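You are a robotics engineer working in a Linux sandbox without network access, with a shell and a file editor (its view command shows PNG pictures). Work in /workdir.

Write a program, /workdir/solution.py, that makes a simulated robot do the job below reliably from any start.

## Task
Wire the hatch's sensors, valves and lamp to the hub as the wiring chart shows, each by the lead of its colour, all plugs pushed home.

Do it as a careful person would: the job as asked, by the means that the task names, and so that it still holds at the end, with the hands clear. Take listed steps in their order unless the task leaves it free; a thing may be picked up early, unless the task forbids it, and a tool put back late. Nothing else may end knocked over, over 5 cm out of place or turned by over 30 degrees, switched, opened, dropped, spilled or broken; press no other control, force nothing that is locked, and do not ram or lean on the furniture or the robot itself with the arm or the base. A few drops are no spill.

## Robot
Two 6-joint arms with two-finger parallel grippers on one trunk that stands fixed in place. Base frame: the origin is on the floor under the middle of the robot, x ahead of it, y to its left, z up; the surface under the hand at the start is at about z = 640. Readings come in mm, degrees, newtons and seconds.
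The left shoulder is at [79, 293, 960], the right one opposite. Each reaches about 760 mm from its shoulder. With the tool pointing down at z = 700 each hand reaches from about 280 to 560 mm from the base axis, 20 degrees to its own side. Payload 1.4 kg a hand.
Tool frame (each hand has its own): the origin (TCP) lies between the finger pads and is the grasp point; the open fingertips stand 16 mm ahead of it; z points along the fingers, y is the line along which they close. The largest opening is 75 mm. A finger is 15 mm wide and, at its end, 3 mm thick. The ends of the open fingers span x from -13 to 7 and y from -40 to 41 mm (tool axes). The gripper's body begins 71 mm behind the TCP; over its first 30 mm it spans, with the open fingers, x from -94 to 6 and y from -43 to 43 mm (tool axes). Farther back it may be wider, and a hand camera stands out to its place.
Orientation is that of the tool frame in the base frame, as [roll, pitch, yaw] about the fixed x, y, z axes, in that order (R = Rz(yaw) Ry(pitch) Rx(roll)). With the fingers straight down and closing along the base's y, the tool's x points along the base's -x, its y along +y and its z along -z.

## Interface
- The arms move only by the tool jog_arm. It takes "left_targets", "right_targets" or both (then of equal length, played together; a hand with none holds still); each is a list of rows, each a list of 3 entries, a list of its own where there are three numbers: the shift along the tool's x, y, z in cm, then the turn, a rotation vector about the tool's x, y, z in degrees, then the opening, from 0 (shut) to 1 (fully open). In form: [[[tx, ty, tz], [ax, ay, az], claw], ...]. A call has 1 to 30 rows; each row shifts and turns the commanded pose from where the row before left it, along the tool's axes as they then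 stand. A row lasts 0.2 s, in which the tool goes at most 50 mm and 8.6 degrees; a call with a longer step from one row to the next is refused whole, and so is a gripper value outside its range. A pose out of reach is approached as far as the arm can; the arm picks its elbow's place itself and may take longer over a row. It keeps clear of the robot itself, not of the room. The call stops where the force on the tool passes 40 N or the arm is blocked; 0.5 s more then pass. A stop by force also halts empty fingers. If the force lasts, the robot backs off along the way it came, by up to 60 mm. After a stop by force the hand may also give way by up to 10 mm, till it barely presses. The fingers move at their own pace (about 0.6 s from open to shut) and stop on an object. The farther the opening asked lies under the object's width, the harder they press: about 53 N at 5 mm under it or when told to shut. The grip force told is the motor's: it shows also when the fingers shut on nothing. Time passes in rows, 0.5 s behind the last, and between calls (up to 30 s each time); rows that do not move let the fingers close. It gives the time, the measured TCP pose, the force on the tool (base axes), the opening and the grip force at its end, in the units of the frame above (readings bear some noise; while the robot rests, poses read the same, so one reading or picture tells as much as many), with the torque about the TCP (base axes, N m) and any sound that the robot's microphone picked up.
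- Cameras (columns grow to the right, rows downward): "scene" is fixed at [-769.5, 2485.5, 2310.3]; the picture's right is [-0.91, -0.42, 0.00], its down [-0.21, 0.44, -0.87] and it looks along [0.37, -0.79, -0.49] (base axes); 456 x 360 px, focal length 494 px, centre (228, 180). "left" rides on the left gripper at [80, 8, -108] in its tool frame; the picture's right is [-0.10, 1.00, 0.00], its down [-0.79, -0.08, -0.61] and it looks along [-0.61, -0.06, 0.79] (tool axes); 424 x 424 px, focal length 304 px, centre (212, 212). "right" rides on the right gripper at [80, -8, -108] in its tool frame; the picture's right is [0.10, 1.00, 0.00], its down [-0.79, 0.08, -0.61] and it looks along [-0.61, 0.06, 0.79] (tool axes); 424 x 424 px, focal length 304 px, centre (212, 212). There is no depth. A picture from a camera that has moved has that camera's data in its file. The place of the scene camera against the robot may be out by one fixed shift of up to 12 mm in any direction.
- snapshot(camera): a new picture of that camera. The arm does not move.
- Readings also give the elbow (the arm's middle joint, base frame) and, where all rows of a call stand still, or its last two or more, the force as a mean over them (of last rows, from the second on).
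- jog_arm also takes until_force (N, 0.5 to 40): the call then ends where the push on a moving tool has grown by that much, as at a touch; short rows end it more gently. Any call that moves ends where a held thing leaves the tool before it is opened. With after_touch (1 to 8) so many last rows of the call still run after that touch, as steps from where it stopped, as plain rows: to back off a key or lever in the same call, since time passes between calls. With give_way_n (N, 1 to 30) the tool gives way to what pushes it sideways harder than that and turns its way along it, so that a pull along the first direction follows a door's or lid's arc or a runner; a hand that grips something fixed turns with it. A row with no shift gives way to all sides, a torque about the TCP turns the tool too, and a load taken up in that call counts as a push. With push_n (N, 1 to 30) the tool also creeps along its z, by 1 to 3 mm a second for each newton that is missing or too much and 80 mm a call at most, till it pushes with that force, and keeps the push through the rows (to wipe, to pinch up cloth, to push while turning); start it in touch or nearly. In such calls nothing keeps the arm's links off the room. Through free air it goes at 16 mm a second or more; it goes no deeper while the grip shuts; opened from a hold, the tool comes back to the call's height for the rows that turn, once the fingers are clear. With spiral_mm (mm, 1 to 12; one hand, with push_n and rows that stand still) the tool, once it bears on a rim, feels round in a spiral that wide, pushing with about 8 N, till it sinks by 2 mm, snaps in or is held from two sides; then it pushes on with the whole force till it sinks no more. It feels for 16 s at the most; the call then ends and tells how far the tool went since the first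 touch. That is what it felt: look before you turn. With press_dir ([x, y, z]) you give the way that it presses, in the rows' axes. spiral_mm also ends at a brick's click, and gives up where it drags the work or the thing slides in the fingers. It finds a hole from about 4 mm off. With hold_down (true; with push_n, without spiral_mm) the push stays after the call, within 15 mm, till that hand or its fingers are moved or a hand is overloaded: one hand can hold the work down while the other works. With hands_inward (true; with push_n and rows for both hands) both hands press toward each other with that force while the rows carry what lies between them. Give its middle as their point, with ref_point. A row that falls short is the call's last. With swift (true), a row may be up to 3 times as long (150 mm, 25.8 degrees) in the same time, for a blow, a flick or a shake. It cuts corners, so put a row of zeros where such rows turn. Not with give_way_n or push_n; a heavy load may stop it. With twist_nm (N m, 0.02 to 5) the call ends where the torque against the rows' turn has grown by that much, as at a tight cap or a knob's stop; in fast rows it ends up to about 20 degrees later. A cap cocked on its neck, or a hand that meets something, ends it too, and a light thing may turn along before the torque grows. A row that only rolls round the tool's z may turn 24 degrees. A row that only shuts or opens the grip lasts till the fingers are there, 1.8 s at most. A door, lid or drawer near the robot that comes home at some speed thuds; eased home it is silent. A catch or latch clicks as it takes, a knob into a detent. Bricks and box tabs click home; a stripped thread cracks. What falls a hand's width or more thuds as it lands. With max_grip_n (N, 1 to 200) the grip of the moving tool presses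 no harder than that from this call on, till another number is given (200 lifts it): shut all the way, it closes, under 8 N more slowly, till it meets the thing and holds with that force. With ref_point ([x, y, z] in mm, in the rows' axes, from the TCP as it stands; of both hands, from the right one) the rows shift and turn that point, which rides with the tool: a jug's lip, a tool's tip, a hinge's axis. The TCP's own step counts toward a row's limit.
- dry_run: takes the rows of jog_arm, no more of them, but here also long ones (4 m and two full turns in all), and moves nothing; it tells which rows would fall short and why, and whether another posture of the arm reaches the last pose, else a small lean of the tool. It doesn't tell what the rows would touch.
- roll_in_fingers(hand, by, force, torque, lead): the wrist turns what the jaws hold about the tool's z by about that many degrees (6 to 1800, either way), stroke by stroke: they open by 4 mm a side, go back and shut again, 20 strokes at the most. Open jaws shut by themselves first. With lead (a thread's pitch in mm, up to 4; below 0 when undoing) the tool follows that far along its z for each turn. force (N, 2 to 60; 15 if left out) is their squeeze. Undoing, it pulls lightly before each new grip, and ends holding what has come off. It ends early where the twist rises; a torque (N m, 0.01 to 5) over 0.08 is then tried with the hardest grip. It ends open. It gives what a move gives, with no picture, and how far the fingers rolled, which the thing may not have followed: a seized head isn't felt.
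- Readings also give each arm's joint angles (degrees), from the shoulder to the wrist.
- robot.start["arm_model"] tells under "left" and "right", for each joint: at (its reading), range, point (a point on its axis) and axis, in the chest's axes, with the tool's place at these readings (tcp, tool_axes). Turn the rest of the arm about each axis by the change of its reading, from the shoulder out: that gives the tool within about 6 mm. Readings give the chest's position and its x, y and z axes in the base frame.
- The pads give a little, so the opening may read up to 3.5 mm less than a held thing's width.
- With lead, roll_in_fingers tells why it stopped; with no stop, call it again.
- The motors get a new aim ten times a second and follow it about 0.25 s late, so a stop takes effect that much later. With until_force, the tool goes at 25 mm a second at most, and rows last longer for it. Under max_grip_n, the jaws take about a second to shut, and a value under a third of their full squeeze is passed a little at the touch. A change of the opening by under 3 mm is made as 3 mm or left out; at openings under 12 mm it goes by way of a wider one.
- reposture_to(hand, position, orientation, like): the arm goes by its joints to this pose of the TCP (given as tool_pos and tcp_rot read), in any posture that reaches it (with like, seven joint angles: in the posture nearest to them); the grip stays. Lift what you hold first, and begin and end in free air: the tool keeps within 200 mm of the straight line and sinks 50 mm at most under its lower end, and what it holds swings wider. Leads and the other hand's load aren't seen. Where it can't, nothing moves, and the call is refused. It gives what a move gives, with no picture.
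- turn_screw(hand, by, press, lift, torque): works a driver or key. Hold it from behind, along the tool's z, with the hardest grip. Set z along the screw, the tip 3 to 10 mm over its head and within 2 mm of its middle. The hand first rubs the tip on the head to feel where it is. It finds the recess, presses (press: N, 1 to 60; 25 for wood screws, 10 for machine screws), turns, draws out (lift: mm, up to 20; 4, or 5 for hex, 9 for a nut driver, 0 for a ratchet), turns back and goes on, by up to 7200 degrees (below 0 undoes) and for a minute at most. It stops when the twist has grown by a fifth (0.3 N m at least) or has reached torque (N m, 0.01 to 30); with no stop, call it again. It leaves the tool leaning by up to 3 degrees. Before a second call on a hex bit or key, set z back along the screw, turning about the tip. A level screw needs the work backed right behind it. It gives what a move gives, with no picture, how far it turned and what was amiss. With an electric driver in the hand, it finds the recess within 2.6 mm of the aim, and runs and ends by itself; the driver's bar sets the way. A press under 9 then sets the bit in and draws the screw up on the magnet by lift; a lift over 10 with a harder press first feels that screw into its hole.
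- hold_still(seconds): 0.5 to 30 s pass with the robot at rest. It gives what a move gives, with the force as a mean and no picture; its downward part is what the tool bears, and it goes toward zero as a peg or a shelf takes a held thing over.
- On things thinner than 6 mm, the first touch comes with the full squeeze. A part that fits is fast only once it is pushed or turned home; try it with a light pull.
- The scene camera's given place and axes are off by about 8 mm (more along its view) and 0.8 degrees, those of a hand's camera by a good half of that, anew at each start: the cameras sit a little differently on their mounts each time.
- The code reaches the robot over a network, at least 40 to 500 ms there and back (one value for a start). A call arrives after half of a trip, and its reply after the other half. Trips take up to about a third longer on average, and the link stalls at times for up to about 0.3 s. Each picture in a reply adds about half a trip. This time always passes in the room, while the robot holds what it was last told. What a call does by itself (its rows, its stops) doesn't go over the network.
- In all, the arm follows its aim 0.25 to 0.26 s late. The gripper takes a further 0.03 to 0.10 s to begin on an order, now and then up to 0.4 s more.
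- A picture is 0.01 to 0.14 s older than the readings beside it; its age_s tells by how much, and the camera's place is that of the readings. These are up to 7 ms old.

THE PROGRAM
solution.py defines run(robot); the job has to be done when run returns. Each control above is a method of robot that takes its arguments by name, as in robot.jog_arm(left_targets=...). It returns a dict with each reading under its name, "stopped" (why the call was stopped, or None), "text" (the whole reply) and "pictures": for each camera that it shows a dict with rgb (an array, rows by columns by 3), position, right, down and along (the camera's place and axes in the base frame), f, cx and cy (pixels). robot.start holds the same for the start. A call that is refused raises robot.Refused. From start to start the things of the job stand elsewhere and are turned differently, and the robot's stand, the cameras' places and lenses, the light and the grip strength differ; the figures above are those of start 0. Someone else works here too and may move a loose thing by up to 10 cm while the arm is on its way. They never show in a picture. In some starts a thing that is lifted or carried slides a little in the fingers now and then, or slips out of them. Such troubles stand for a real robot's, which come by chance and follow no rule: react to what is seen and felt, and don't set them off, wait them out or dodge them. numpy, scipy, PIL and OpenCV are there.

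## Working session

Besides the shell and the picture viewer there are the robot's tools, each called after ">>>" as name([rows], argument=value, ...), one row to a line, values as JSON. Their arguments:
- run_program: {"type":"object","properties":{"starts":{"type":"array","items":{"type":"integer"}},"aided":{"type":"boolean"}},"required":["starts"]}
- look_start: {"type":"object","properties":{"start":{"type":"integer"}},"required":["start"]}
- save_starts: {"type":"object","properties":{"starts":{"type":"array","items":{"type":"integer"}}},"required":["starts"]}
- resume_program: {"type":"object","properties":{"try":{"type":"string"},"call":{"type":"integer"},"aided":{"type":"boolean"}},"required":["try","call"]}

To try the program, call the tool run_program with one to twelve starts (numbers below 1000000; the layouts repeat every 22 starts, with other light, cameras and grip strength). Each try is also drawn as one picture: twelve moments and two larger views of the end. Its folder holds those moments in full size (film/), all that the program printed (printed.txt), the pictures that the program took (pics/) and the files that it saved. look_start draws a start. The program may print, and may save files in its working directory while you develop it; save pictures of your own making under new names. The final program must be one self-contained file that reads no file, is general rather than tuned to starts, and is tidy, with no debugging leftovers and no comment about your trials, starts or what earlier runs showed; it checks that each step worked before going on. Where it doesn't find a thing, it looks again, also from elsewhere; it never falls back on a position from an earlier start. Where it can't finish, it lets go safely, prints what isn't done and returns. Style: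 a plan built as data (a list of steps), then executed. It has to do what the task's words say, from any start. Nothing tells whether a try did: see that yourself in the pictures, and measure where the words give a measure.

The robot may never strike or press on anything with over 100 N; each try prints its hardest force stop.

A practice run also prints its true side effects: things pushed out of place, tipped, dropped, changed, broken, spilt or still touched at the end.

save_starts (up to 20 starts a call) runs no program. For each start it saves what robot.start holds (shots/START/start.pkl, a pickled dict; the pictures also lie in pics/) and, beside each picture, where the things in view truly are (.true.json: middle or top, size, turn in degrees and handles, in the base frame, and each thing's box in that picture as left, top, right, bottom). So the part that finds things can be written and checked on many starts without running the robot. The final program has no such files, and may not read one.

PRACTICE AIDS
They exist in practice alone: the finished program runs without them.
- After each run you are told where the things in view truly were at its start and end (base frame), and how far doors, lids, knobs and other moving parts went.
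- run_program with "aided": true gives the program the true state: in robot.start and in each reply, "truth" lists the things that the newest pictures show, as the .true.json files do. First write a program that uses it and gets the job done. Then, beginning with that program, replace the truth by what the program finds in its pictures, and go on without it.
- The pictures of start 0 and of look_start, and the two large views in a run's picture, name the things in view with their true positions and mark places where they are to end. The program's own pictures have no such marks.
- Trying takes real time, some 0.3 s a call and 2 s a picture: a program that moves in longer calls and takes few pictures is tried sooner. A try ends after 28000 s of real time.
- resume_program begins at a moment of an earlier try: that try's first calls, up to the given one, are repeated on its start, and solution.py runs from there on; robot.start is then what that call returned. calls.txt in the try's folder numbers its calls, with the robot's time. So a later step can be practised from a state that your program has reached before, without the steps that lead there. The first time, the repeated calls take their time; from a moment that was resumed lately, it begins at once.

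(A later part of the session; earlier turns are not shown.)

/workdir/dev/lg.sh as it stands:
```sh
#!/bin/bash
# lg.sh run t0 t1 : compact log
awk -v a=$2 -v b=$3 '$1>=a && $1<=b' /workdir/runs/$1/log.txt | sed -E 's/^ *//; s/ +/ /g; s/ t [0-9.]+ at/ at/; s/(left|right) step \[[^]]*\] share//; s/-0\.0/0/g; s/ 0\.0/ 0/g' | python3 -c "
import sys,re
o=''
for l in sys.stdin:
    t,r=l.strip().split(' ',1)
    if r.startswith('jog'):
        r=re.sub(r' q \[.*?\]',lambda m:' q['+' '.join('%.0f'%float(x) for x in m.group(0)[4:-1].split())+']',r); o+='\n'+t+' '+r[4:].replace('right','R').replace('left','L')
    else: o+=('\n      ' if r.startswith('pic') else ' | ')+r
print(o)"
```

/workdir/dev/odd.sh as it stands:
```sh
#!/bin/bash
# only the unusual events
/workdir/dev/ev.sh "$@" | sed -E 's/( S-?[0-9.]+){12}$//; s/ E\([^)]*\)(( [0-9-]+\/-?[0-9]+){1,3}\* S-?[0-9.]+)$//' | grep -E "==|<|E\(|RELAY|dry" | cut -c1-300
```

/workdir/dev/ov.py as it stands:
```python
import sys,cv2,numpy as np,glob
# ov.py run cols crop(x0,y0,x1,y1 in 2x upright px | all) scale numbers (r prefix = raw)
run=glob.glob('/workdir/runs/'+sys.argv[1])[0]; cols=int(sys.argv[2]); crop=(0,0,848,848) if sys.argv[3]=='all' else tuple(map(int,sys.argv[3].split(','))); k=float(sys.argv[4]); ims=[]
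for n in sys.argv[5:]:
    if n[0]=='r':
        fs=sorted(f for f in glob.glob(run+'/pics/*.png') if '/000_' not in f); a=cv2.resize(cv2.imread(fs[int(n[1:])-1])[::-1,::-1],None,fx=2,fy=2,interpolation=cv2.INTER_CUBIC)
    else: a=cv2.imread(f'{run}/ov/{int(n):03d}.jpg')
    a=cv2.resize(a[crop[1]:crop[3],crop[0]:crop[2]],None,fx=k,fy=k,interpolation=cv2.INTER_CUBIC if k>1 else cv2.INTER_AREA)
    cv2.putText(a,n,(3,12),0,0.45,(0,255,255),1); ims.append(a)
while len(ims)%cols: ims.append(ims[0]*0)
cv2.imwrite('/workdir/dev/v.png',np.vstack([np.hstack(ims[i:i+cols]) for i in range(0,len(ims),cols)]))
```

>>> run_program(starts=[44,45,46,47,48,51,53,57], aided=true)

```text
start 44: the program ran to its end; ended at 716 s after 482 calls; force stops 0; side effects: none; picture: runs/015_start44/film.png
truly, at the start (base frame, mm): yellow lead middle [384.0, -71.0, 650.0]; yellow plug middle [385.0, 176.0, 654.0], turned -180.0 degrees; yellow plug middle [383.0, -318.0, 654.0], turned -177.0 degrees; green lead middle [277.0, 0.0, 650.0]; green plug middle [277.0, 246.0, 654.0], turned -179.0 degrees; green plug middle [275.0, -247.0, 654.0], turned -179.0 degrees; orange lead middle [456.0, -71.0, 650.0]; orange plug middle [457.0, 176.0, 654.0], turned -180.0 degrees; orange plug middle [455.0, -318.0, 654.0], turned -177.0 degrees; blue lead middle [349.0, -1.0, 650.0]; blue plug middle [349.0, 246.0, 654.0], turned -176.0 degrees; blue plug middle [347.0, -247.0, 654.0], turned -178.0 degrees; purple lead middle [421.0, -1.0, 650.0]; purple plug middle [421.0, 246.0, 654.0], turned -180.0 degrees; purple plug middle [419.0, -248.0, 654.0], turned -177.0 degrees; red lead middle [313.0, -71.0, 650.0]
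truly, at the end (base frame, mm): yellow lead middle [403.0, 106.0, 661.0]; yellow plug middle [512.0, 249.0, 682.0], turned 85.0 degrees; yellow plug middle [511.0, 14.0, 682.0], turned -89.0 degrees; green lead middle [392.0, 68.0, 664.0]; green plug middle [512.0, 184.0, 682.0], turned 75.0 degrees; green plug middle [511.0, -53.0, 681.0], turned -94.0 degrees; orange lead middle [387.0, 64.0, 662.0]; orange plug middle [511.0, 119.0, 682.0], turned -89.0 degrees; orange plug middle [511.0, 49.0, 682.0], turned -91.0 degrees; blue lead middle [382.0, -159.0, 662.0]; blue plug middle [511.0, -121.0, 682.0], turned -91.0 degrees; blue plug middle [511.0, -191.0, 682.0], turned 95.0 degrees; purple lead middle [398.0, -116.0, 661.0]; purple plug middle [511.0, -19.0, 682.0], turned 86.0 degrees; purple plug middle [510.0, -256.0, 682.0], turned 91.0 degrees; red lead middle [391.0, -205.0, 665.0]
All leads are plugged in as the chart shows.

start 45: the program ran to its end; ended at 782 s after 515 calls; force stops 0; side effects: none; picture: runs/015_start45/film.png
truly, at the start (base frame, mm): yellow lead middle [372.0, -66.0, 650.0]; yellow plug middle [381.0, 180.0, 654.0], turned 178.0 degrees; yellow plug middle [362.0, -313.0, 654.0], turned -179.0 degrees; green lead middle [267.0, 8.0, 650.0]; green plug middle [276.0, 254.0, 654.0], turned 179.0 degrees; green plug middle [257.0, -239.0, 654.0], turned 179.0 degrees; orange lead middle [444.0, -69.0, 650.0]; orange plug middle [453.0, 177.0, 654.0], turned 178.0 degrees; orange plug middle [434.0, -316.0, 654.0], turned -179.0 degrees; blue lead middle [339.0, 5.0, 650.0]; blue plug middle [348.0, 251.0, 654.0], turned -178.0 degrees; blue plug middle [329.0, -242.0, 654.0], turned 180.0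 degrees; purple lead middle [411.0, 2.0, 650.0]; purple plug middle [420.0, 249.0, 654.0], turned 178.0 degrees; purple plug middle [401.0, -245.0, 654.0], turned -179.0 degrees; red lead middle [300.0, -64.0, 650.0]
truly, at the end (base frame, mm): yellow lead middle [404.0, 100.0, 662.0]; yellow plug middle [502.0, 14.0, 682.0], turned -91.0 degrees; green lead middle [386.0, 56.0, 666.0]; green plug middle [508.0, 183.0, 682.0], turned -92.0 degrees; green plug middle [499.0, -53.0, 683.0], turned -87.0 degrees; orange lead middle [384.0, 55.0, 663.0]; orange plug middle [506.0, 118.0, 682.0], turned -84.0 degrees; orange plug middle [503.0, 48.0, 682.0], turned -94.0 degrees; blue lead middle [382.0, -112.0, 666.0]; blue plug middle [495.0, -122.0, 681.0], turned -84.0 degrees; blue plug middle [494.0, -191.0, 682.0], turned -133.0 degrees; purple lead middle [384.0, -112.0, 660.0]; purple plug middle [500.0, -19.0, 682.0], turned -91.0 degrees; purple plug middle [491.0, -256.0, 682.0], turned -105.0 degrees; red lead middle [375.0, -198.0, 661.0]; red plug middle [498.0, -87.0, 681.0], turned 84.0 degrees
All leads are plugged in as the chart shows.

start 46: the program ran to its end; ended at 736 s after 454 calls; force stops 0; side effects: none; picture: runs/015_start46/film.png
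truly, at the start (base frame, mm): yellow lead middle [373.0, -201.0, 650.0]; yellow plug middle [369.0, 46.0, 654.0], turned -179.0 degrees; yellow plug middle [375.0, -448.0, 654.0], turned -177.0 degrees; green lead middle [264.0, -132.0, 650.0]; green plug middle [260.0, 114.0, 654.0], turned -178.0 degrees; green plug middle [266.0, -379.0, 654.0], turned -178.0 degrees; orange lead middle [445.0, -200.0, 650.0]; orange plug middle [441.0, 47.0, 654.0], turned -179.0 degrees; orange plug middle [447.0, -447.0, 654.0], turned -177.0 degrees; blue lead middle [336.0, -131.0, 650.0]; blue plug middle [332.0, 115.0, 654.0], turned -176.0 degrees; blue plug middle [338.0, -378.0, 654.0], turned -177.0 degrees; purple lead middle [408.0, -130.0, 650.0]; purple plug middle [404.0, 116.0, 654.0], turned -179.0 degrees; purple plug middle [410.0, -377.0, 654.0], turned -177.0 degrees; red lead middle [301.0, -202.0, 650.0]
truly, at the end (base frame, mm): yellow lead middle [387.0, -24.0, 661.0]; yellow plug middle [495.0, 120.0, 682.0], turned -86.0 degrees; yellow plug middle [498.0, -114.0, 682.0], turned -88.0 degrees; green lead middle [377.0, -61.0, 666.0]; green plug middle [496.0, 56.0, 682.0], turned -79.0 degrees; green plug middle [499.0, -181.0, 682.0], turned -88.0 degrees; orange lead middle [377.0, -74.0, 663.0]; orange plug middle [496.0, -9.0, 682.0], turned 70.0 degrees; orange plug middle [497.0, -80.0, 682.0], turned -92.0 degrees; blue lead middle [372.0, -287.0, 663.0]; blue plug middle [499.0, -249.0, 682.0], turned -88.0 degrees; purple lead middle [388.0, -242.0, 660.0]; purple plug middle [498.0, -147.0, 682.0], turned -88.0 degrees; purple plug middle [501.0, -384.0, 682.0], turned -101.0 degrees; red lead middle [382.0, -333.0, 662.0]; red plug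 middle [499.0, -215.0, 682.0], turned 89.0 degrees
All leads are plugged in as the chart shows.

start 47: the program ran to its end; ended at 711 s after 517 calls; force stops 0; side effects: none; picture: runs/015_start47/film.png
truly, at the start (base frame, mm): yellow lead middle [376.0, -230.0, 650.0]; yellow plug middle [390.0, 16.0, 654.0], turned 177.0 degrees; yellow plug middle [360.0, -476.0, 654.0], turned 179.0 degrees; green lead middle [272.0, -154.0, 650.0]; green plug middle [287.0, 93.0, 654.0], turned 177.0 degrees; green plug middle [256.0, -400.0, 654.0], turned 178.0 degrees; orange lead middle [447.0, -235.0, 650.0]; orange plug middle [462.0, 12.0, 654.0], turned 177.0 degrees; orange plug middle [432.0, -481.0, 654.0], turned 179.0 degrees; blue lead middle [344.0, -158.0, 650.0]; blue plug middle [359.0, 88.0, 654.0], turned -180.0 degrees; blue plug middle [328.0, -404.0, 654.0], turned 179.0 degrees; purple lead middle [416.0, -162.0, 650.0]; purple plug middle [431.0, 84.0, 654.0], turned 177.0 degrees; purple plug middle [400.0, -409.0, 654.0], turned 179.0 degrees; red lead middle [304.0, -226.0, 650.0]
truly, at the end (base frame, mm): yellow lead middle [402.0, -51.0, 661.0]; yellow plug middle [521.0, 81.0, 682.0], turned 77.0 degrees; yellow plug middle [507.0, -152.0, 682.0], turned -93.0 degrees; green lead middle [391.0, -92.0, 664.0]; green plug middle [517.0, 16.0, 681.0], turned -44.0 degrees; green plug middle [503.0, -220.0, 682.0], turned -96.0 degrees; orange lead middle [389.0, -105.0, 663.0]; orange plug middle [513.0, -48.0, 682.0], turned -1.0 degrees; orange plug middle [509.0, -118.0, 682.0], turned -94.0 degrees; blue lead middle [368.0, -321.0, 663.0]; blue plug middle [494.0, -358.0, 682.0], turned -94.0 degrees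; purple lead middle [389.0, -272.0, 660.0]; purple plug middle [505.0, -186.0, 682.0], turned 63.0 degrees; red lead middle [375.0, -364.0, 662.0]; red plug middle [501.0, -254.0, 682.0], turned 86.0 degrees; red plug middle [486.0, -488.0, 682.0], turned 88.0 degrees
All leads are plugged in as the chart shows.

start 48: the program ran to its end; ended at 1084 s after 673 calls; force stops 0; side effects: none; picture: runs/015_start48/film.png
truly, at the start (base frame, mm): yellow lead middle [333.0, -161.0, 650.0]; yellow plug middle [346.0, 85.0, 654.0], turned 177.0 degrees; yellow plug middle [319.0, -407.0, 654.0], turned 180.0 degrees; green lead middle [229.0, -85.0, 650.0]; green plug middle [242.0, 161.0, 654.0], turned 178.0 degrees; orange lead middle [405.0, -165.0, 650.0]; orange plug middle [418.0, 81.0, 654.0], turned 177.0 degrees; orange plug middle [391.0, -411.0, 654.0], turned 180.0 degrees; blue lead middle [301.0, -89.0, 650.0]; blue plug middle [314.0, 157.0, 654.0], turned -179.0 degrees; purple lead middle [373.0, -93.0, 650.0]; purple plug middle [386.0, 153.0, 654.0], turned 177.0 degrees; purple plug middle [359.0, -339.0, 654.0], turned 180.0 degrees; red lead middle [261.0, -157.0, 650.0]; red plug middle [274.0, 89.0, 654.0], turned -4.0 degrees; hatch wiring plate middle [372.0, -128.0, 686.0], turned -93.0 degrees
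truly, at the end (base frame, mm): yellow lead middle [360.0, 17.0, 660.0]; yellow plug middle [477.0, 151.0, 682.0], turned 84.0 degrees; yellow plug middle [464.0, -82.0, 682.0], turned 89.0 degrees; green lead middle [347.0, -21.0, 664.0]; green plug middle [473.0, 87.0, 682.0], turned 85.0 degrees; green plug middle [460.0, -150.0, 682.0], turned -97.0 degrees; orange lead middle [348.0, -50.0, 665.0]; orange plug middle [466.0, -48.0, 681.0], turned -93.0 degrees; blue lead middle [332.0, -138.0, 664.0]; blue plug middle [401.0, -71.0, 682.0], turned 45.0 degrees; blue plug middle [453.0, -287.0, 682.0], turned 89.0 degrees; purple lead middle [345.0, -205.0, 660.0]; purple plug middle [462.0, -115.0, 682.0], turned -92.0 degrees; red lead middle [332.0, -294.0, 662.0]; red plug middle [458.0, -184.0, 682.0], turned -91.0 degrees; red plug middle [446.0, -417.0, 682.0], turned -96.0 degrees
Step given up: the blue plug has not got to hub port 6.
Step given up: the blue plug has not got to hub port 6.
Not plugged in: hub port 6.

start 51: the program ran to its end; ended at 715 s after 486 calls; force stops 0; side effects: none; picture: runs/015_start51/film.png
truly, at the start (base frame, mm): yellow lead middle [398.0, 12.0, 650.0]; yellow plug middle [381.0, 258.0, 654.0], turned -176.0 degrees; yellow plug middle [413.0, -234.0, 654.0], turned -174.0 degrees; green lead middle [285.0, 75.0, 650.0]; green plug middle [269.0, 321.0, 654.0], turned -175.0 degrees; green plug middle [301.0, -171.0, 654.0], turned -175.0 degrees; orange lead middle [470.0, 17.0, 650.0]; orange plug middle [453.0, 263.0, 654.0], turned -176.0 degrees; orange plug middle [485.0, -229.0, 654.0], turned -174.0 degrees; blue lead middle [357.0, 80.0, 650.0]; blue plug middle [341.0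, 326.0, 654.0], turned -173.0 degrees; blue plug middle [373.0, -167.0, 654.0], turned -174.0 degrees; purple lead middle [429.0, 84.0, 650.0]; purple plug middle [413.0, 331.0, 654.0], turned -176.0 degrees; purple plug middle [445.0, -162.0, 654.0], turned -173.0 degrees; red lead middle [326.0, 8.0, 650.0]
truly, at the end (base frame, mm): yellow lead middle [405.0, 187.0, 661.0]; yellow plug middle [518.0, 106.0, 682.0], turned -85.0 degrees; green lead middle [396.0, 149.0, 664.0]; green plug middle [523.0, 38.0, 682.0], turned -96.0 degrees; orange lead middle [424.0, 100.0, 668.0]; orange plug middle [516.0, 140.0, 682.0], turned 97.0 degrees; blue lead middle [401.0, -74.0, 663.0]; blue plug middle [527.0, -29.0, 682.0], turned 91.0 degrees; blue plug middle [532.0, -99.0, 682.0], turned 95.0 degrees; purple lead middle [412.0, -35.0, 660.0]; purple plug middle [520.0, 73.0, 682.0], turned -85.0 degrees; purple plug middle [536.0, -164.0, 682.0], turned -91.0 degrees; red lead middle [419.0, -95.0, 663.0]; red plug middle [525.0, 5.0, 682.0], turned -86.0 degrees; red plug middle [540.0, -229.0, 682.0], turned 103.0 degrees
All leads are plugged in as the chart shows.

start 53: the program ran to its end; ended at 759 s after 497 calls; force stops 0; side effects: none; picture: runs/015_start53/film.png
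truly, at the start (base frame, mm): yellow lead middle [399.0, 81.0, 650.0]; yellow plug middle [383.0, 327.0, 654.0], turned -176.0 degrees; yellow plug middle [414.0, -166.0, 654.0], turned -174.0 degrees; green lead middle [287.0, 144.0, 650.0]; green plug middle [302.0, -103.0, 654.0], turned -175.0 degrees; orange lead middle [471.0, 85.0, 650.0]; orange plug middle [455.0, 331.0, 654.0], turned -176.0 degrees; orange plug middle [486.0, -161.0, 654.0], turned -174.0 degrees; blue lead middle [359.0, 148.0, 650.0]; blue plug middle [343.0, 394.0, 654.0], turned -173.0 degrees; blue plug middle [374.0, -98.0, 654.0], turned -174.0 degrees; purple lead middle [431.0, 153.0, 650.0]; purple plug middle [415.0, 399.0, 654.0], turned -176.0 degrees; purple plug middle [446.0, -94.0, 654.0], turned -174.0 degrees; red lead middle [327.0, 76.0, 650.0]; red plug middle [342.0, -170.0, 654.0], turned -176.0 degrees
truly, at the end (base frame, mm): yellow lead middle [404.0, 260.0, 661.0]; yellow plug middle [520.0, 174.0, 682.0], turned -85.0 degrees; green lead middle [397.0, 218.0, 665.0]; green plug middle [524.0, 106.0, 682.0], turned -88.0 degrees; orange lead middle [393.0, 215.0, 662.0]; orange plug middle [518.0, 208.0, 682.0], turned -87.0 degrees; blue lead middle [402.0, -11.0, 663.0]; blue plug middle [528.0, 38.0, 682.0], turned -83.0 degrees; blue plug middle [533.0, -32.0, 682.0], turned -88.0 degrees; purple lead middle [416.0, 39.0, 660.0]; purple plug middle [522.0, 140.0, 682.0], turned -85.0 degrees; purple plug middle [537.0, -96.0, 682.0], turned -91.0 degrees; red lead middle [414.0, -52.0, 662.0]; red plug middle [526.0, 72.0, 682.0], turned -85.0 degrees; red plug middle [541.0, -161.0, 682.0], turned -88.0 degrees; hatch wiring plate middle [434.0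, 118.0, 686.0], turned -86.0 degrees
All leads are plugged in as the chart shows.

start 57: the program ran to its end; ended at 1208 s after 652 calls; force stops 0; side effects: none; picture: runs/015_start57/film.png
truly, at the start (base frame, mm): yellow lead middle [319.0, -14.0, 650.0]; yellow plug middle [325.0, 233.0, 654.0], turned 179.0 degrees; yellow plug middle [312.0, -261.0, 654.0], turned -179.0 degrees; green lead middle [213.0, 59.0, 650.0]; green plug middle [219.0, 305.0, 654.0], turned 179.0 degrees; orange lead middle [391.0, -16.0, 650.0]; orange plug middle [397.0, 231.0, 654.0], turned 179.0 degrees; orange plug middle [384.0, -263.0, 654.0], turned -179.0 degrees; blue lead middle [285.0, 57.0, 650.0]; blue plug middle [291.0, 304.0, 654.0], turned -178.0 degrees; blue plug middle [278.0, -190.0, 654.0], turned -179.0 degrees; purple lead middle [357.0, 55.0, 650.0]; purple plug middle [363.0, 302.0, 654.0], turned 179.0 degrees; purple plug middle [350.0, -192.0, 654.0], turned -179.0 degrees; red lead middle [247.0, -12.0, 650.0]; red plug middle [253.0, 234.0, 654.0], turned -2.0 degrees
truly, at the end (base frame, mm): yellow lead middle [341.0, 163.0, 660.0]; yellow plug middle [454.0, 302.0, 682.0], turned 87.0 degrees; green lead middle [330.0, 123.0, 665.0]; green plug middle [452.0, 238.0, 682.0], turned 87.0 degrees; green plug middle [446.0, 1.0, 682.0], turned 88.0 degrees; orange lead middle [326.0, 120.0, 662.0]; orange plug middle [451.0, 173.0, 682.0], turned 79.0 degrees; orange plug middle [449.0, 102.0, 682.0], turned -93.0 degrees; blue lead middle [308.0, -105.0, 661.0]; blue plug middle [351.0, 75.0, 657.0], turned -176.0 degrees; blue plug middle [442.0, -138.0, 682.0], turned 98.0 degrees; purple lead middle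 [333.0, -55.0, 660.0]; purple plug middle [447.0, 35.0, 682.0], turned -89.0 degrees; purple plug middle [441.0, -202.0, 682.0], turned -93.0 degrees; red lead middle [322.0, -142.0, 662.0]; red plug middle [445.0, -33.0, 682.0], turned -90.0 degrees
Step given up: the blue plug has not got to hub port 6.
Step given up: the blue plug has not got to hub port 6.
Not plugged in: hub port 6.
```

```bash
cd /workdir; dev/odd.sh 015_start{44,45,46,47,51,53} | grep -v CHART | sed 's/the [a-z]* arm stopped: the held thing left the tool/left/' | cut -c1-220; for r in 48 57; do dev/ev.sh 015_start$r | grep -E "==|blue" | cut -c1-200 | head -9; done
```

```text
== 015_start44
101 orange gate sensor left (35,235,6|90) t-5 <TEST DROP 3 of 20> <TROUBLE left>
143 orange gate sensor left (3,234,6|103) t-15 <clutter [62.4]> <aside [0.0 -22.0] 57.61>
286 orange P1 right (36,-281,6|-78) t0 E(-6.3,-0.0,0.4) 16/2 15/1* S0.5 <TEST SHIFT [8.0 29.0 3.6]>
392 purple gate valve right (-1,-236,6|-90) t5 <TROUBLE the plate is not where it was> <plate moved [10.3 31.2 4.0]> <seek plate True>
416 purple gate valve right (-1,-236,6|-90) t5 <TEST DROP 6 of 21> <TROUBLE left>
460 purple gate valve right (6,-258,6|-88) t0 E(-9.0,0.6,-1.1) E(-6.4,-0.2,0.5) 19/7 20/1* S1.0 <plate moved [10.4 30.4 3.5]> <seek plate True>
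1127 blue P6 right (-76,278,6|88) t0 <TEST DROP 2 of 20> <TROUBLE left>
1173 blue P6 right (-109,273,6|106) t0 <SLID [-1.2 0.2 -2.5]>
1437 red P5 right (-128,139,6|98) t0 <clutter [77.3]> <aside [-15.0 -32.0] 21.97>
1577 green rack sensor left (-145,305,6|90) t-10 E(-9.4,-0.4,-1.6)
== 015_start45
91 orange gate sensor left (36,235,6|90) t-10 E(-9.6,-0.3,-0.5)
236 orange P1 right (35,-306,6|-90) t0 <TEST SHIFT [-16.1 38.9 3.5]>
244 orange P1 right (37,-280,6|-80) t0 <TROUBLE the plate is not where it was> <plate moved [-15.3 40.6 3.8]> <seek plate True>
376 purple gate valve right (-1,-236,6|-91) t5 E(-6.1,0.7,-0.0) 14/-3 14/-2* S1.5 <plate moved [-13.0 38.2 3.5]> <seek plate True>
752 yellow P2 left (-43,-158,6|-86) t0 E(-9.8,-0.0,-0.7)
1164 red signal lamp right (-109,-305,6|-90) t0 <TEST DROP 10 of 23> <TROUBLE left>
1327 red P5 right (-109,136,6|91) t0 <clutter [76.3]> <aside [0.0 14.0] 27.46>
1471 green rack sensor left (-144,306,6|90) t-10 <TEST DROP 18 of 20> <TROUBLE left>
1512 green rack sensor left (41,274,6|38) t0 <clutter [53.2]> <aside [-15.0 32.0] 40.27>
1544 green rack sensor left (10,298,6|50) t0 <clutter [43.1]> <aside [0.0 14.0] 7.08>
1694 green P4 left (-146,-185,6|-98) t25 <TEST DROP 16 of 20> <TROUBLE left>
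1756 green P4 left (54,-112,6|-30) t0 <clutter [35.3]> <aside [-15.0 -22.0] 44.55>
== 015_start46
97 orange gate sensor right (36,235,6|89) t0 <shift [4.6 -1.4 1.0 -0.3 0.9 0.1]>
213 orange P1 right (34,-283,6|-82) t0 <SLID [-0.1 0.7 -4.0]>
440 purple P3 right (-1,306,6|90) t0 <plate moved [2.6 -0.6 0.2]> <seek plate True>
481 purple P3 right (-0,221,6|78) t0 <TEST DROP 13 of 20> <TROUBLE left>
548 purple P3 right (41,157,6|49) t0 <TEST DROP 11 of 14> <TROUBLE left>
1132 blue P6 right (-72,306,6|90) t0 <TEST SHIFT [5.7 12.8 3.4]>
1146 blue P6 right (-77,284,6|90) t0 <TROUBLE the plate is not where it was> <TEST DROP 3 of 10> <plate moved [16.3 13.5 3.5]> <seek plate True>
1460 red P5 right (-107,243,6|91) t0 <plate moved [17.2 14.4 3.6]> <seek plate True>
1495 red P5 right (-111,133,6|88) t0 <clutter [70.9]> <aside [0.0 14.0] 29.96>
== 015_start47
83 orange gate sensor right (36,235,6|90) t0 <shift [5.5 -0.6 1.4 -0.3 1.1 0.0]>
190 orange P1 right (36,-284,6|-82) t0 <TEST DROP 5 of 21> <TROUBLE left>
229 orange P1 right (13,-282,6|-86) t0 E(-5.4,0.2,0.5) 17/3 19/2* S0.5 <TEST SHIFT [12.8 -10.5 -1.2]>
337 purple gate valve right (-2,-236,6|-92) t0 <shift [3.4 1.6 0.8 0.2 0.3 -0.4]>
345 purple gate valve right (6,-239,6|-90) t0 <shift [4.5 -2.3 -2.7 -0.1 -0.0 -0.4]>
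453 purple P3 right (-1,306,6|90) t0 <plate moved [10.3 -13.1 -1.2]> <seek plate True>
493 purple P3 right (6,220,6|81) t0 <TEST DROP 7 of 20> <TROUBLE left>
540 purple P3 right (19,190,6|53) t0 <clutter [17.0]> <aside [0.0 22.0] 13.44>
952 blue bolt valve right (-73,-236,6|-90) t0 <TEST DROP 20 of 21> <TROUBLE left>
1010 blue bolt valve right (61,-187,6|-26) t0 <SLID [-0.1 1.1 -4.5]> E(-8.8,-0.3,1.1) E(-10.5,-0.1,-2.5) E(-8.5,-0.4,0.7) E(-10.3,-0.2,-1.6) <TROUBLE the blue plug does not go into bolt valve>
1625 red P5 right (-108,136,6|91) t0 <clutter [74.2]> <aside [0.0 14.0] 24.77>
1658 red P5 right (-127,135,6|96) t0 <clutter [5.1]>
== 015_start51
254 orange P1 left (41,-149,6|-48) t0 <shift [-0.5 3.7 0.7 -0.4 0.3 0.1]> <shift [2.4 -2.2 -1.5 0.1 0.0 0.1]> E(-5.2,-0.3,0.7) 11/-3 16/-1* S1.0 <plate moved [1.5 0.9 -0.1]> <seek plate True>
482 purple P3 left (-0,306,6|90) t0 <TEST SHIFT [3.3 -47.4 -2.5]> <TROUBLE the plate is not where it was> <plate moved [7.2 -47.7 -2.5]> <seek plate True>
619 yellow door sensor left (-32,234,6|74) t0 E(-6.0,-0.2,-0.2) 16/1 18/0 23/6* S0.0 <plate moved [5.2 -49.6 -2.5]> <seek plate True>
864 blue bolt valve right (-69,-234,6|-86) t10 <TEST DROP 9 of 20> <TROUBLE left>
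907 blue bolt valve right (-16,-238,6|-62) t0 <TEST DROP 5 of 17> <TROUBLE left>
948 blue bolt valve right (14,-240,6|-58) t0 <clutter [3.6]>
1327 red P5 right (-112,145,6|92) t0 <clutter [82.3]> <aside [18.0 0.0] 51.54>
1385 red P5 right (-116,151,6|104) t0 <clutter [45.3]> <aside [0.0 -14.0] 9.18>
1628 green P4 left (-149,-196,6|-102) t0 <TEST DROP 8 of 23> <TROUBLE left>
1668 green P4 left (-118,-185,6|-90) t0 <clutter [58.9]> <aside [0.0 -22.0] 11.00>
== 015_start53
214 orange P1 left (36,-281,6|-80) t10 <shift [4.3 0.4 2.5 0.1 0.6 -0.1]> E(-6.5,0.1,0.5) 15/2 15/1* S0.0 <plate moved [2.7 0.5 0.1]> <seek plate True>
474 purple P3 left (-5,219,6|77) t0 E(-7.1,0.0,0.5) 18/3 14/0* S0.5 <TEST SHIFT [-18.7 48.2 -3.8]>
581 yellow door sensor left (-33,235,6|80) t0 <TROUBLE the plate is not where it was> <plate moved [-12.0 43.2 -4.1]> <seek plate True>
608 yellow door sensor left (-33,235,6|80) t0 E(-8.9,-0.2,-1.0)
759 yellow P2 left (-36,-301,6|-86) t0 <plate moved [-10.3 43.3 -3.9]> <seek plate True>
907 blue bolt valve left (-73,-235,6|-90) t0 <TEST DROP 11 of 20> <TROUBLE left>
963 blue bolt valve left (11,-230,6|-51) t0 <clutter [49.8]> <aside [0.0 -14.0] 7.00>
1287 red signal lamp right (-109,-305,6|-90) t15 <TEST DROP 16 of 20> <TROUBLE left>
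1339 red signal lamp right (-20,-379,-2|-72) t0 <clutter [317.3]> <aside [-15.0 32.0] 151.92>
1373 red signal lamp right (11,-356,6|-60) t0 <clutter [76.1]> <aside [-15.0 0.0] 18.56>
1399 red signal lamp right (5,-344,6|-58) t0 <clutter [0.8]>
1519 red P5 left (-122,142,6|93) t-15 <clutter [62.4]> <aside [0.0 -32.0] 56.64>
1555 red P5 left (-84,138,6|82) t-5 <clutter [1.1]>
== 015_start48
1086 blue bolt valve right (-70,-236,6|-90) t0 E(-6.3,0.2,-0.3) 15/-1 19/2* S0.5
1206 blue P6 right (-71,275,6|86) t0 <TEST DROP 11 of 20> <TROUBLE the right arm stopped: the held thing left the tool>
2074 blue P6 right (54,25,6|-52) t-10
== 015_start57
967 blue bolt valve left (-73,-235,6|-90) t0 E(-9.4,2.2,-5.3) E(-6.8,-0.2,-0.0) 10/2 19/1* S0.5
1200 blue P6 left (-76,270,6|85) t0 <TEST DROP 12 of 20> <TROUBLE the left arm stopped: the held thing left the tool>
1360 blue P6 left (45,52,6|7) t5 <clutter [125.0]> <aside [-15.0 22.0] 103.81> <TROUBLE the blue plug is not between the fingers>
2317 blue P6 right (3,76,6|71) t0
```

```bash
cd /workdir && dev/lg.sh 015_start48 1206 1400 | grep -E "pic|NOTE|CHOSE" | cut -c1-150 | head -20; dev/lg.sh 015_start57 1200 1600 | grep -E "pic|NOTE|CHOSE" | cut -c1-150 | head -40
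```

```text
 | CHOSE blue hub port 6 right [-70.9 274.7 6.2 0 0 85.6] turn 0
      pic 105  0.91 n 23
      pic 106  0.94 n 17 | plug [-71.6 274.5 6.2 0 0 86.1] 0.78 hand [-2.5 -1.3 11.8 0 0.6 -0.5]
      pic 107  0.88 n 16 | plug [-71.3 274.4 5.5 0 0 85.2] 0.68 hand [-0.5 -0.8 1.6 0.1 0.3 0.6]
1219 335 R 2 at [-72.4 239.5 16.2 -0.1 -30.2 85.7] q[57 58 97 -6 76 -19] lag [3.6 1.2 5.4 -0.8 -10.1 -7.3] F [-0.5 -0.8 1.8] w 10.50 58.90 | NOTE TEST
      pic 108  0.98 n 114
1254 343 L 13 at [-99.1 533.8 247.7 -2.0 1.3 3.1] q[-23 10 113 57 89 -23] lag [0 8.3 -12.0 6.9 7.9 -2.0] F [-2.9 -1.2 -0.8] w 25.70 00 | CHOSE blue hu
      pic 109  0.96 n 128
      pic 110  0.99 n 121
1274 351 L 13 at [-98.8 534.8 247.1 -2.1 1.5 3.1] q[-23 10 112 57 89 -23] lag [2.3 4.6 -9.2 6.5 8.4 -0.7] F [-2.8 -1.6 0.2] w 25.70 00 | CHOSE blue hu
      pic 111  0.96 n 128
      pic 112  0.97 n 120
1293 359 L 13 at [-97.7 533.8 246.9 -2.0 1.7 3.1] q[-23 10 112 57 89 -22] lag [-1.6 2.0 -6.9 5.4 6.7 -3.6] F [-3.4 -0.9 -0.9] w 25.70 0.10 | CHOSE blu
      pic 113  0.95 n 128
      pic 114  0.98 n 121
1310 367 L 13 at [-97.5 533.5 247.2 -2.0 1.6 3.0] q[-23 10 112 57 89 -22] lag [-2.0 2.6 -7.0 5.8 7.1 -4.0] F [-2.7 0 -0.5] w 25.70 0.10 | CHOSE blue h
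      pic 115  0.98 n 115
      pic 116  0.98 n 119
1328 375 L 13 at [-98.6 532.3 247.7 -1.8 1.6 3.4] q[-22 10 112 57 90 -22] lag [-4.7 6.6 -10.9 5.6 4.8 -9.7] F [-2.1 -0.9 -0.9] w 25.70 00 | CHOSE blue
      pic 117  0.99 n 109
 | CHOSE blue hub port 6 left [-75.5 269.7 6.2 0 0 85.1] turn 0
      pic 92  0.80 n 25
      pic 93  0.90 n 20 | plug [-76.8 270.7 6.0 0 0.1 86.9] 0.90 hand [-2.3 2.5 13.2 0.3 0.4 -0.4]
      pic 94  1.00 n 16 | plug [-76.8 271.3 6.1 0 0.1 87.3] 0.88 hand [-0.3 -0.2 -0.5 -0.3 -0.2 -0.6]
1216 285 L 2 at [-79.0 236.7 15.6 -0.4 -30.1 87.0] q[24 43 140 6 121 109] lag [-4.7 6.7 -4.4 0.6 9.9 1.7] F [-0.2 -0.4 1.7] w 10.80 51.80 | NOTE TEST 
      pic 95  1.00 n 101 | CHOSE blue hub port 6 left [25.8 34.4 6.2 0 0 7.9] turn 0
      pic 96  0.91 n 139 | CHOSE blue hub port 6 left [43.5 46.1 6.2 0 0 4.6] turn 0
      pic 97  0.92 n 148
      pic 98  0.99 n 103
1269 301 L 8 at [-58.1 393.7 244.9 -2.6 0.5 4.9] q[-22 12 110 58 90 -22] lag [-7.6 -16.9 12.1 3.5 -4.8 -6.6] F [1.1 -0.5 -1.0] w 26.00 0.10 | CHOSE bl
      pic 99  0.94 n 163
1282 305 R 19 at [-44.4 -444.5 249.6 0.3 -1.1 2.2] q[-23 10 111 58 91 -23] lag [3.3 1.6 1.9 0 -8.3 -0.7] F [-2.8 1.3 0] w 25.70 00 | CHOSE blue hub po
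      pic 100  0.91 n 148
      pic 101  1.00 n 102
1298 312 L 8 at [-58.9 393.3 246.6 -2.8 0.5 4.8] q[-22 12 110 58 90 -22] lag [-6.2 -14.4 13.1 -0.7 -3.0 -5.2] F [-1.1 0.8 -1.2] w 26.00 00 | CHOSE blu
      pic 102  0.92 n 169
      pic 103  1.00 n 106
1317 320 L 8 at [-58.7 392.5 246.8 -2.9 0.5 4.9] q[-22 12 110 58 90 -22] lag [-8.1 -15.2 13.6 -1.4 -3.4 -7.1] F [0.0 -0.4 -0.6] w 26.00 0.10 | CHOSE b
      pic 104  0.92 n 167
1330 324 R 19 at [-43.9 -443.4 246.3 0.4 -1.6 2.1] q[-23 10 112 57 91 -23] lag [2.3 3.8 -7.7 10.7 -5.8 -1.7] F [-1.9 2.1 0.4] w 25.70 0.20 | CHOSE blu
      pic 105  0.93 n 147
      pic 106  1.00 n 96
1346 331 L 8 at [-58.2 393.5 246.6 -2.6 0.6 4.9] q[-22 12 110 58 90 -22] lag [-7.3 -15.0 14.4 -0.6 -4.8 -7.3] F [2.5 0.4 -1.0] w 26.00 0.10 | CHOSE bl
      pic 107  0.92 n 181
1360 335 R 19 at [-45.2 -442.2 248.7 0.4 -1.2 2.2] q[-23 10 112 58 91 -22] lag [1.0 3.3 -3.3 3.5 -8.3 -4.0] F [-2.6 0.7 -0.7] w 25.70 0.10 | CHOSE blu
      pic 108  0.96 n 162 | NOTE clutter [125.0] | NOTE aside [-15.0 22.0] 103.81
      pic 109  0.91 n 140 | plug [40.0 48.2 6.0 0 0 8.7] 0.42 hand [2.3 -2.3 14.9 -0.3 -0.4 8.5] | TROUBLE the blue plug is not between the fingers
      pic 110  1.00 n 101
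1388 344 L 8 at [-58.4 392.1 246.0 -2.5 0.6 5.0] q[-22 12 110 58 91 -22] lag [-10.8 -14.6 11.9 0.8 -6.1 -10.8] F [-0.6 -1.4 -0.5] w 26.00 0.10 | CHOSE
      pic 111  0.92 n 165
      pic 112  0.99 n 105
1407 352 L 8 at [-56.8 391.6 246.3 -2.9 0.8 4.8] q[-22 13 110 58 90 -22] lag [-11.1 -20.8 18.6 -2.6 -4.1 -11.1] F [-0.9 0.8 -1.8] w 26.00 00 | CHOSE b
      pic 113  0.92 n 152
      pic 114  0.99 n 111 | CHOSE blue hub port 6 left [25.2 34.7 6.2 0 0 7.1] turn 5
      pic 115  0.92 n 164
1436 363 L 15 at [-59.5 391.7 248.1 -2.4 0.3 4.7] q[-22 12 111 58 91 -22] lag [-8.9 -8.1 6.5 3.9 -5.6 -8.9] F [-2.7 -2.1 -1.7] w 26.00 0.20 | CHOSE re
      pic 116  1.00 n 24
      pic 117  0.90 n 21 | plug [-108.7 -305.7 6.6 0 -0.1 -90.1] 1.00 hand [-0.2 0.7 13.1 0.1 0.1 15.1]
      pic 118  1.00 n 19 | plug [-108.9 -305.6 6.7 0 -0.2 -90.3] 1.00 hand [0.1 0.5 0.8 0.2 0.3 15.2]
      pic 119  0.81 n 48 | held [-0.3 -0.1 -0.2 0 -0.6 0] 0.82 wide [1.4 0 0.6 0 -2.8 -0.1] 0.85 | miss [-31.5 -1.8 0.7 -0.4 1.5 0.3]
```

```bash
cd /workdir && python3 dev/ov.py 015_start48 3 150,250,750,848 0.7 108 109 110 && cp dev/v.png dev/v1.png && python3 dev/ov.py 015_start57 3 150,250,750,848 0.7 95 96 109 && python3 -c "
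import cv2,numpy as np
cv2.imwrite('dev/v.png',np.vstack([cv2.imread('dev/v1.png'),cv2.imread('dev/v.png')]))"
```

```text
(no output)
```

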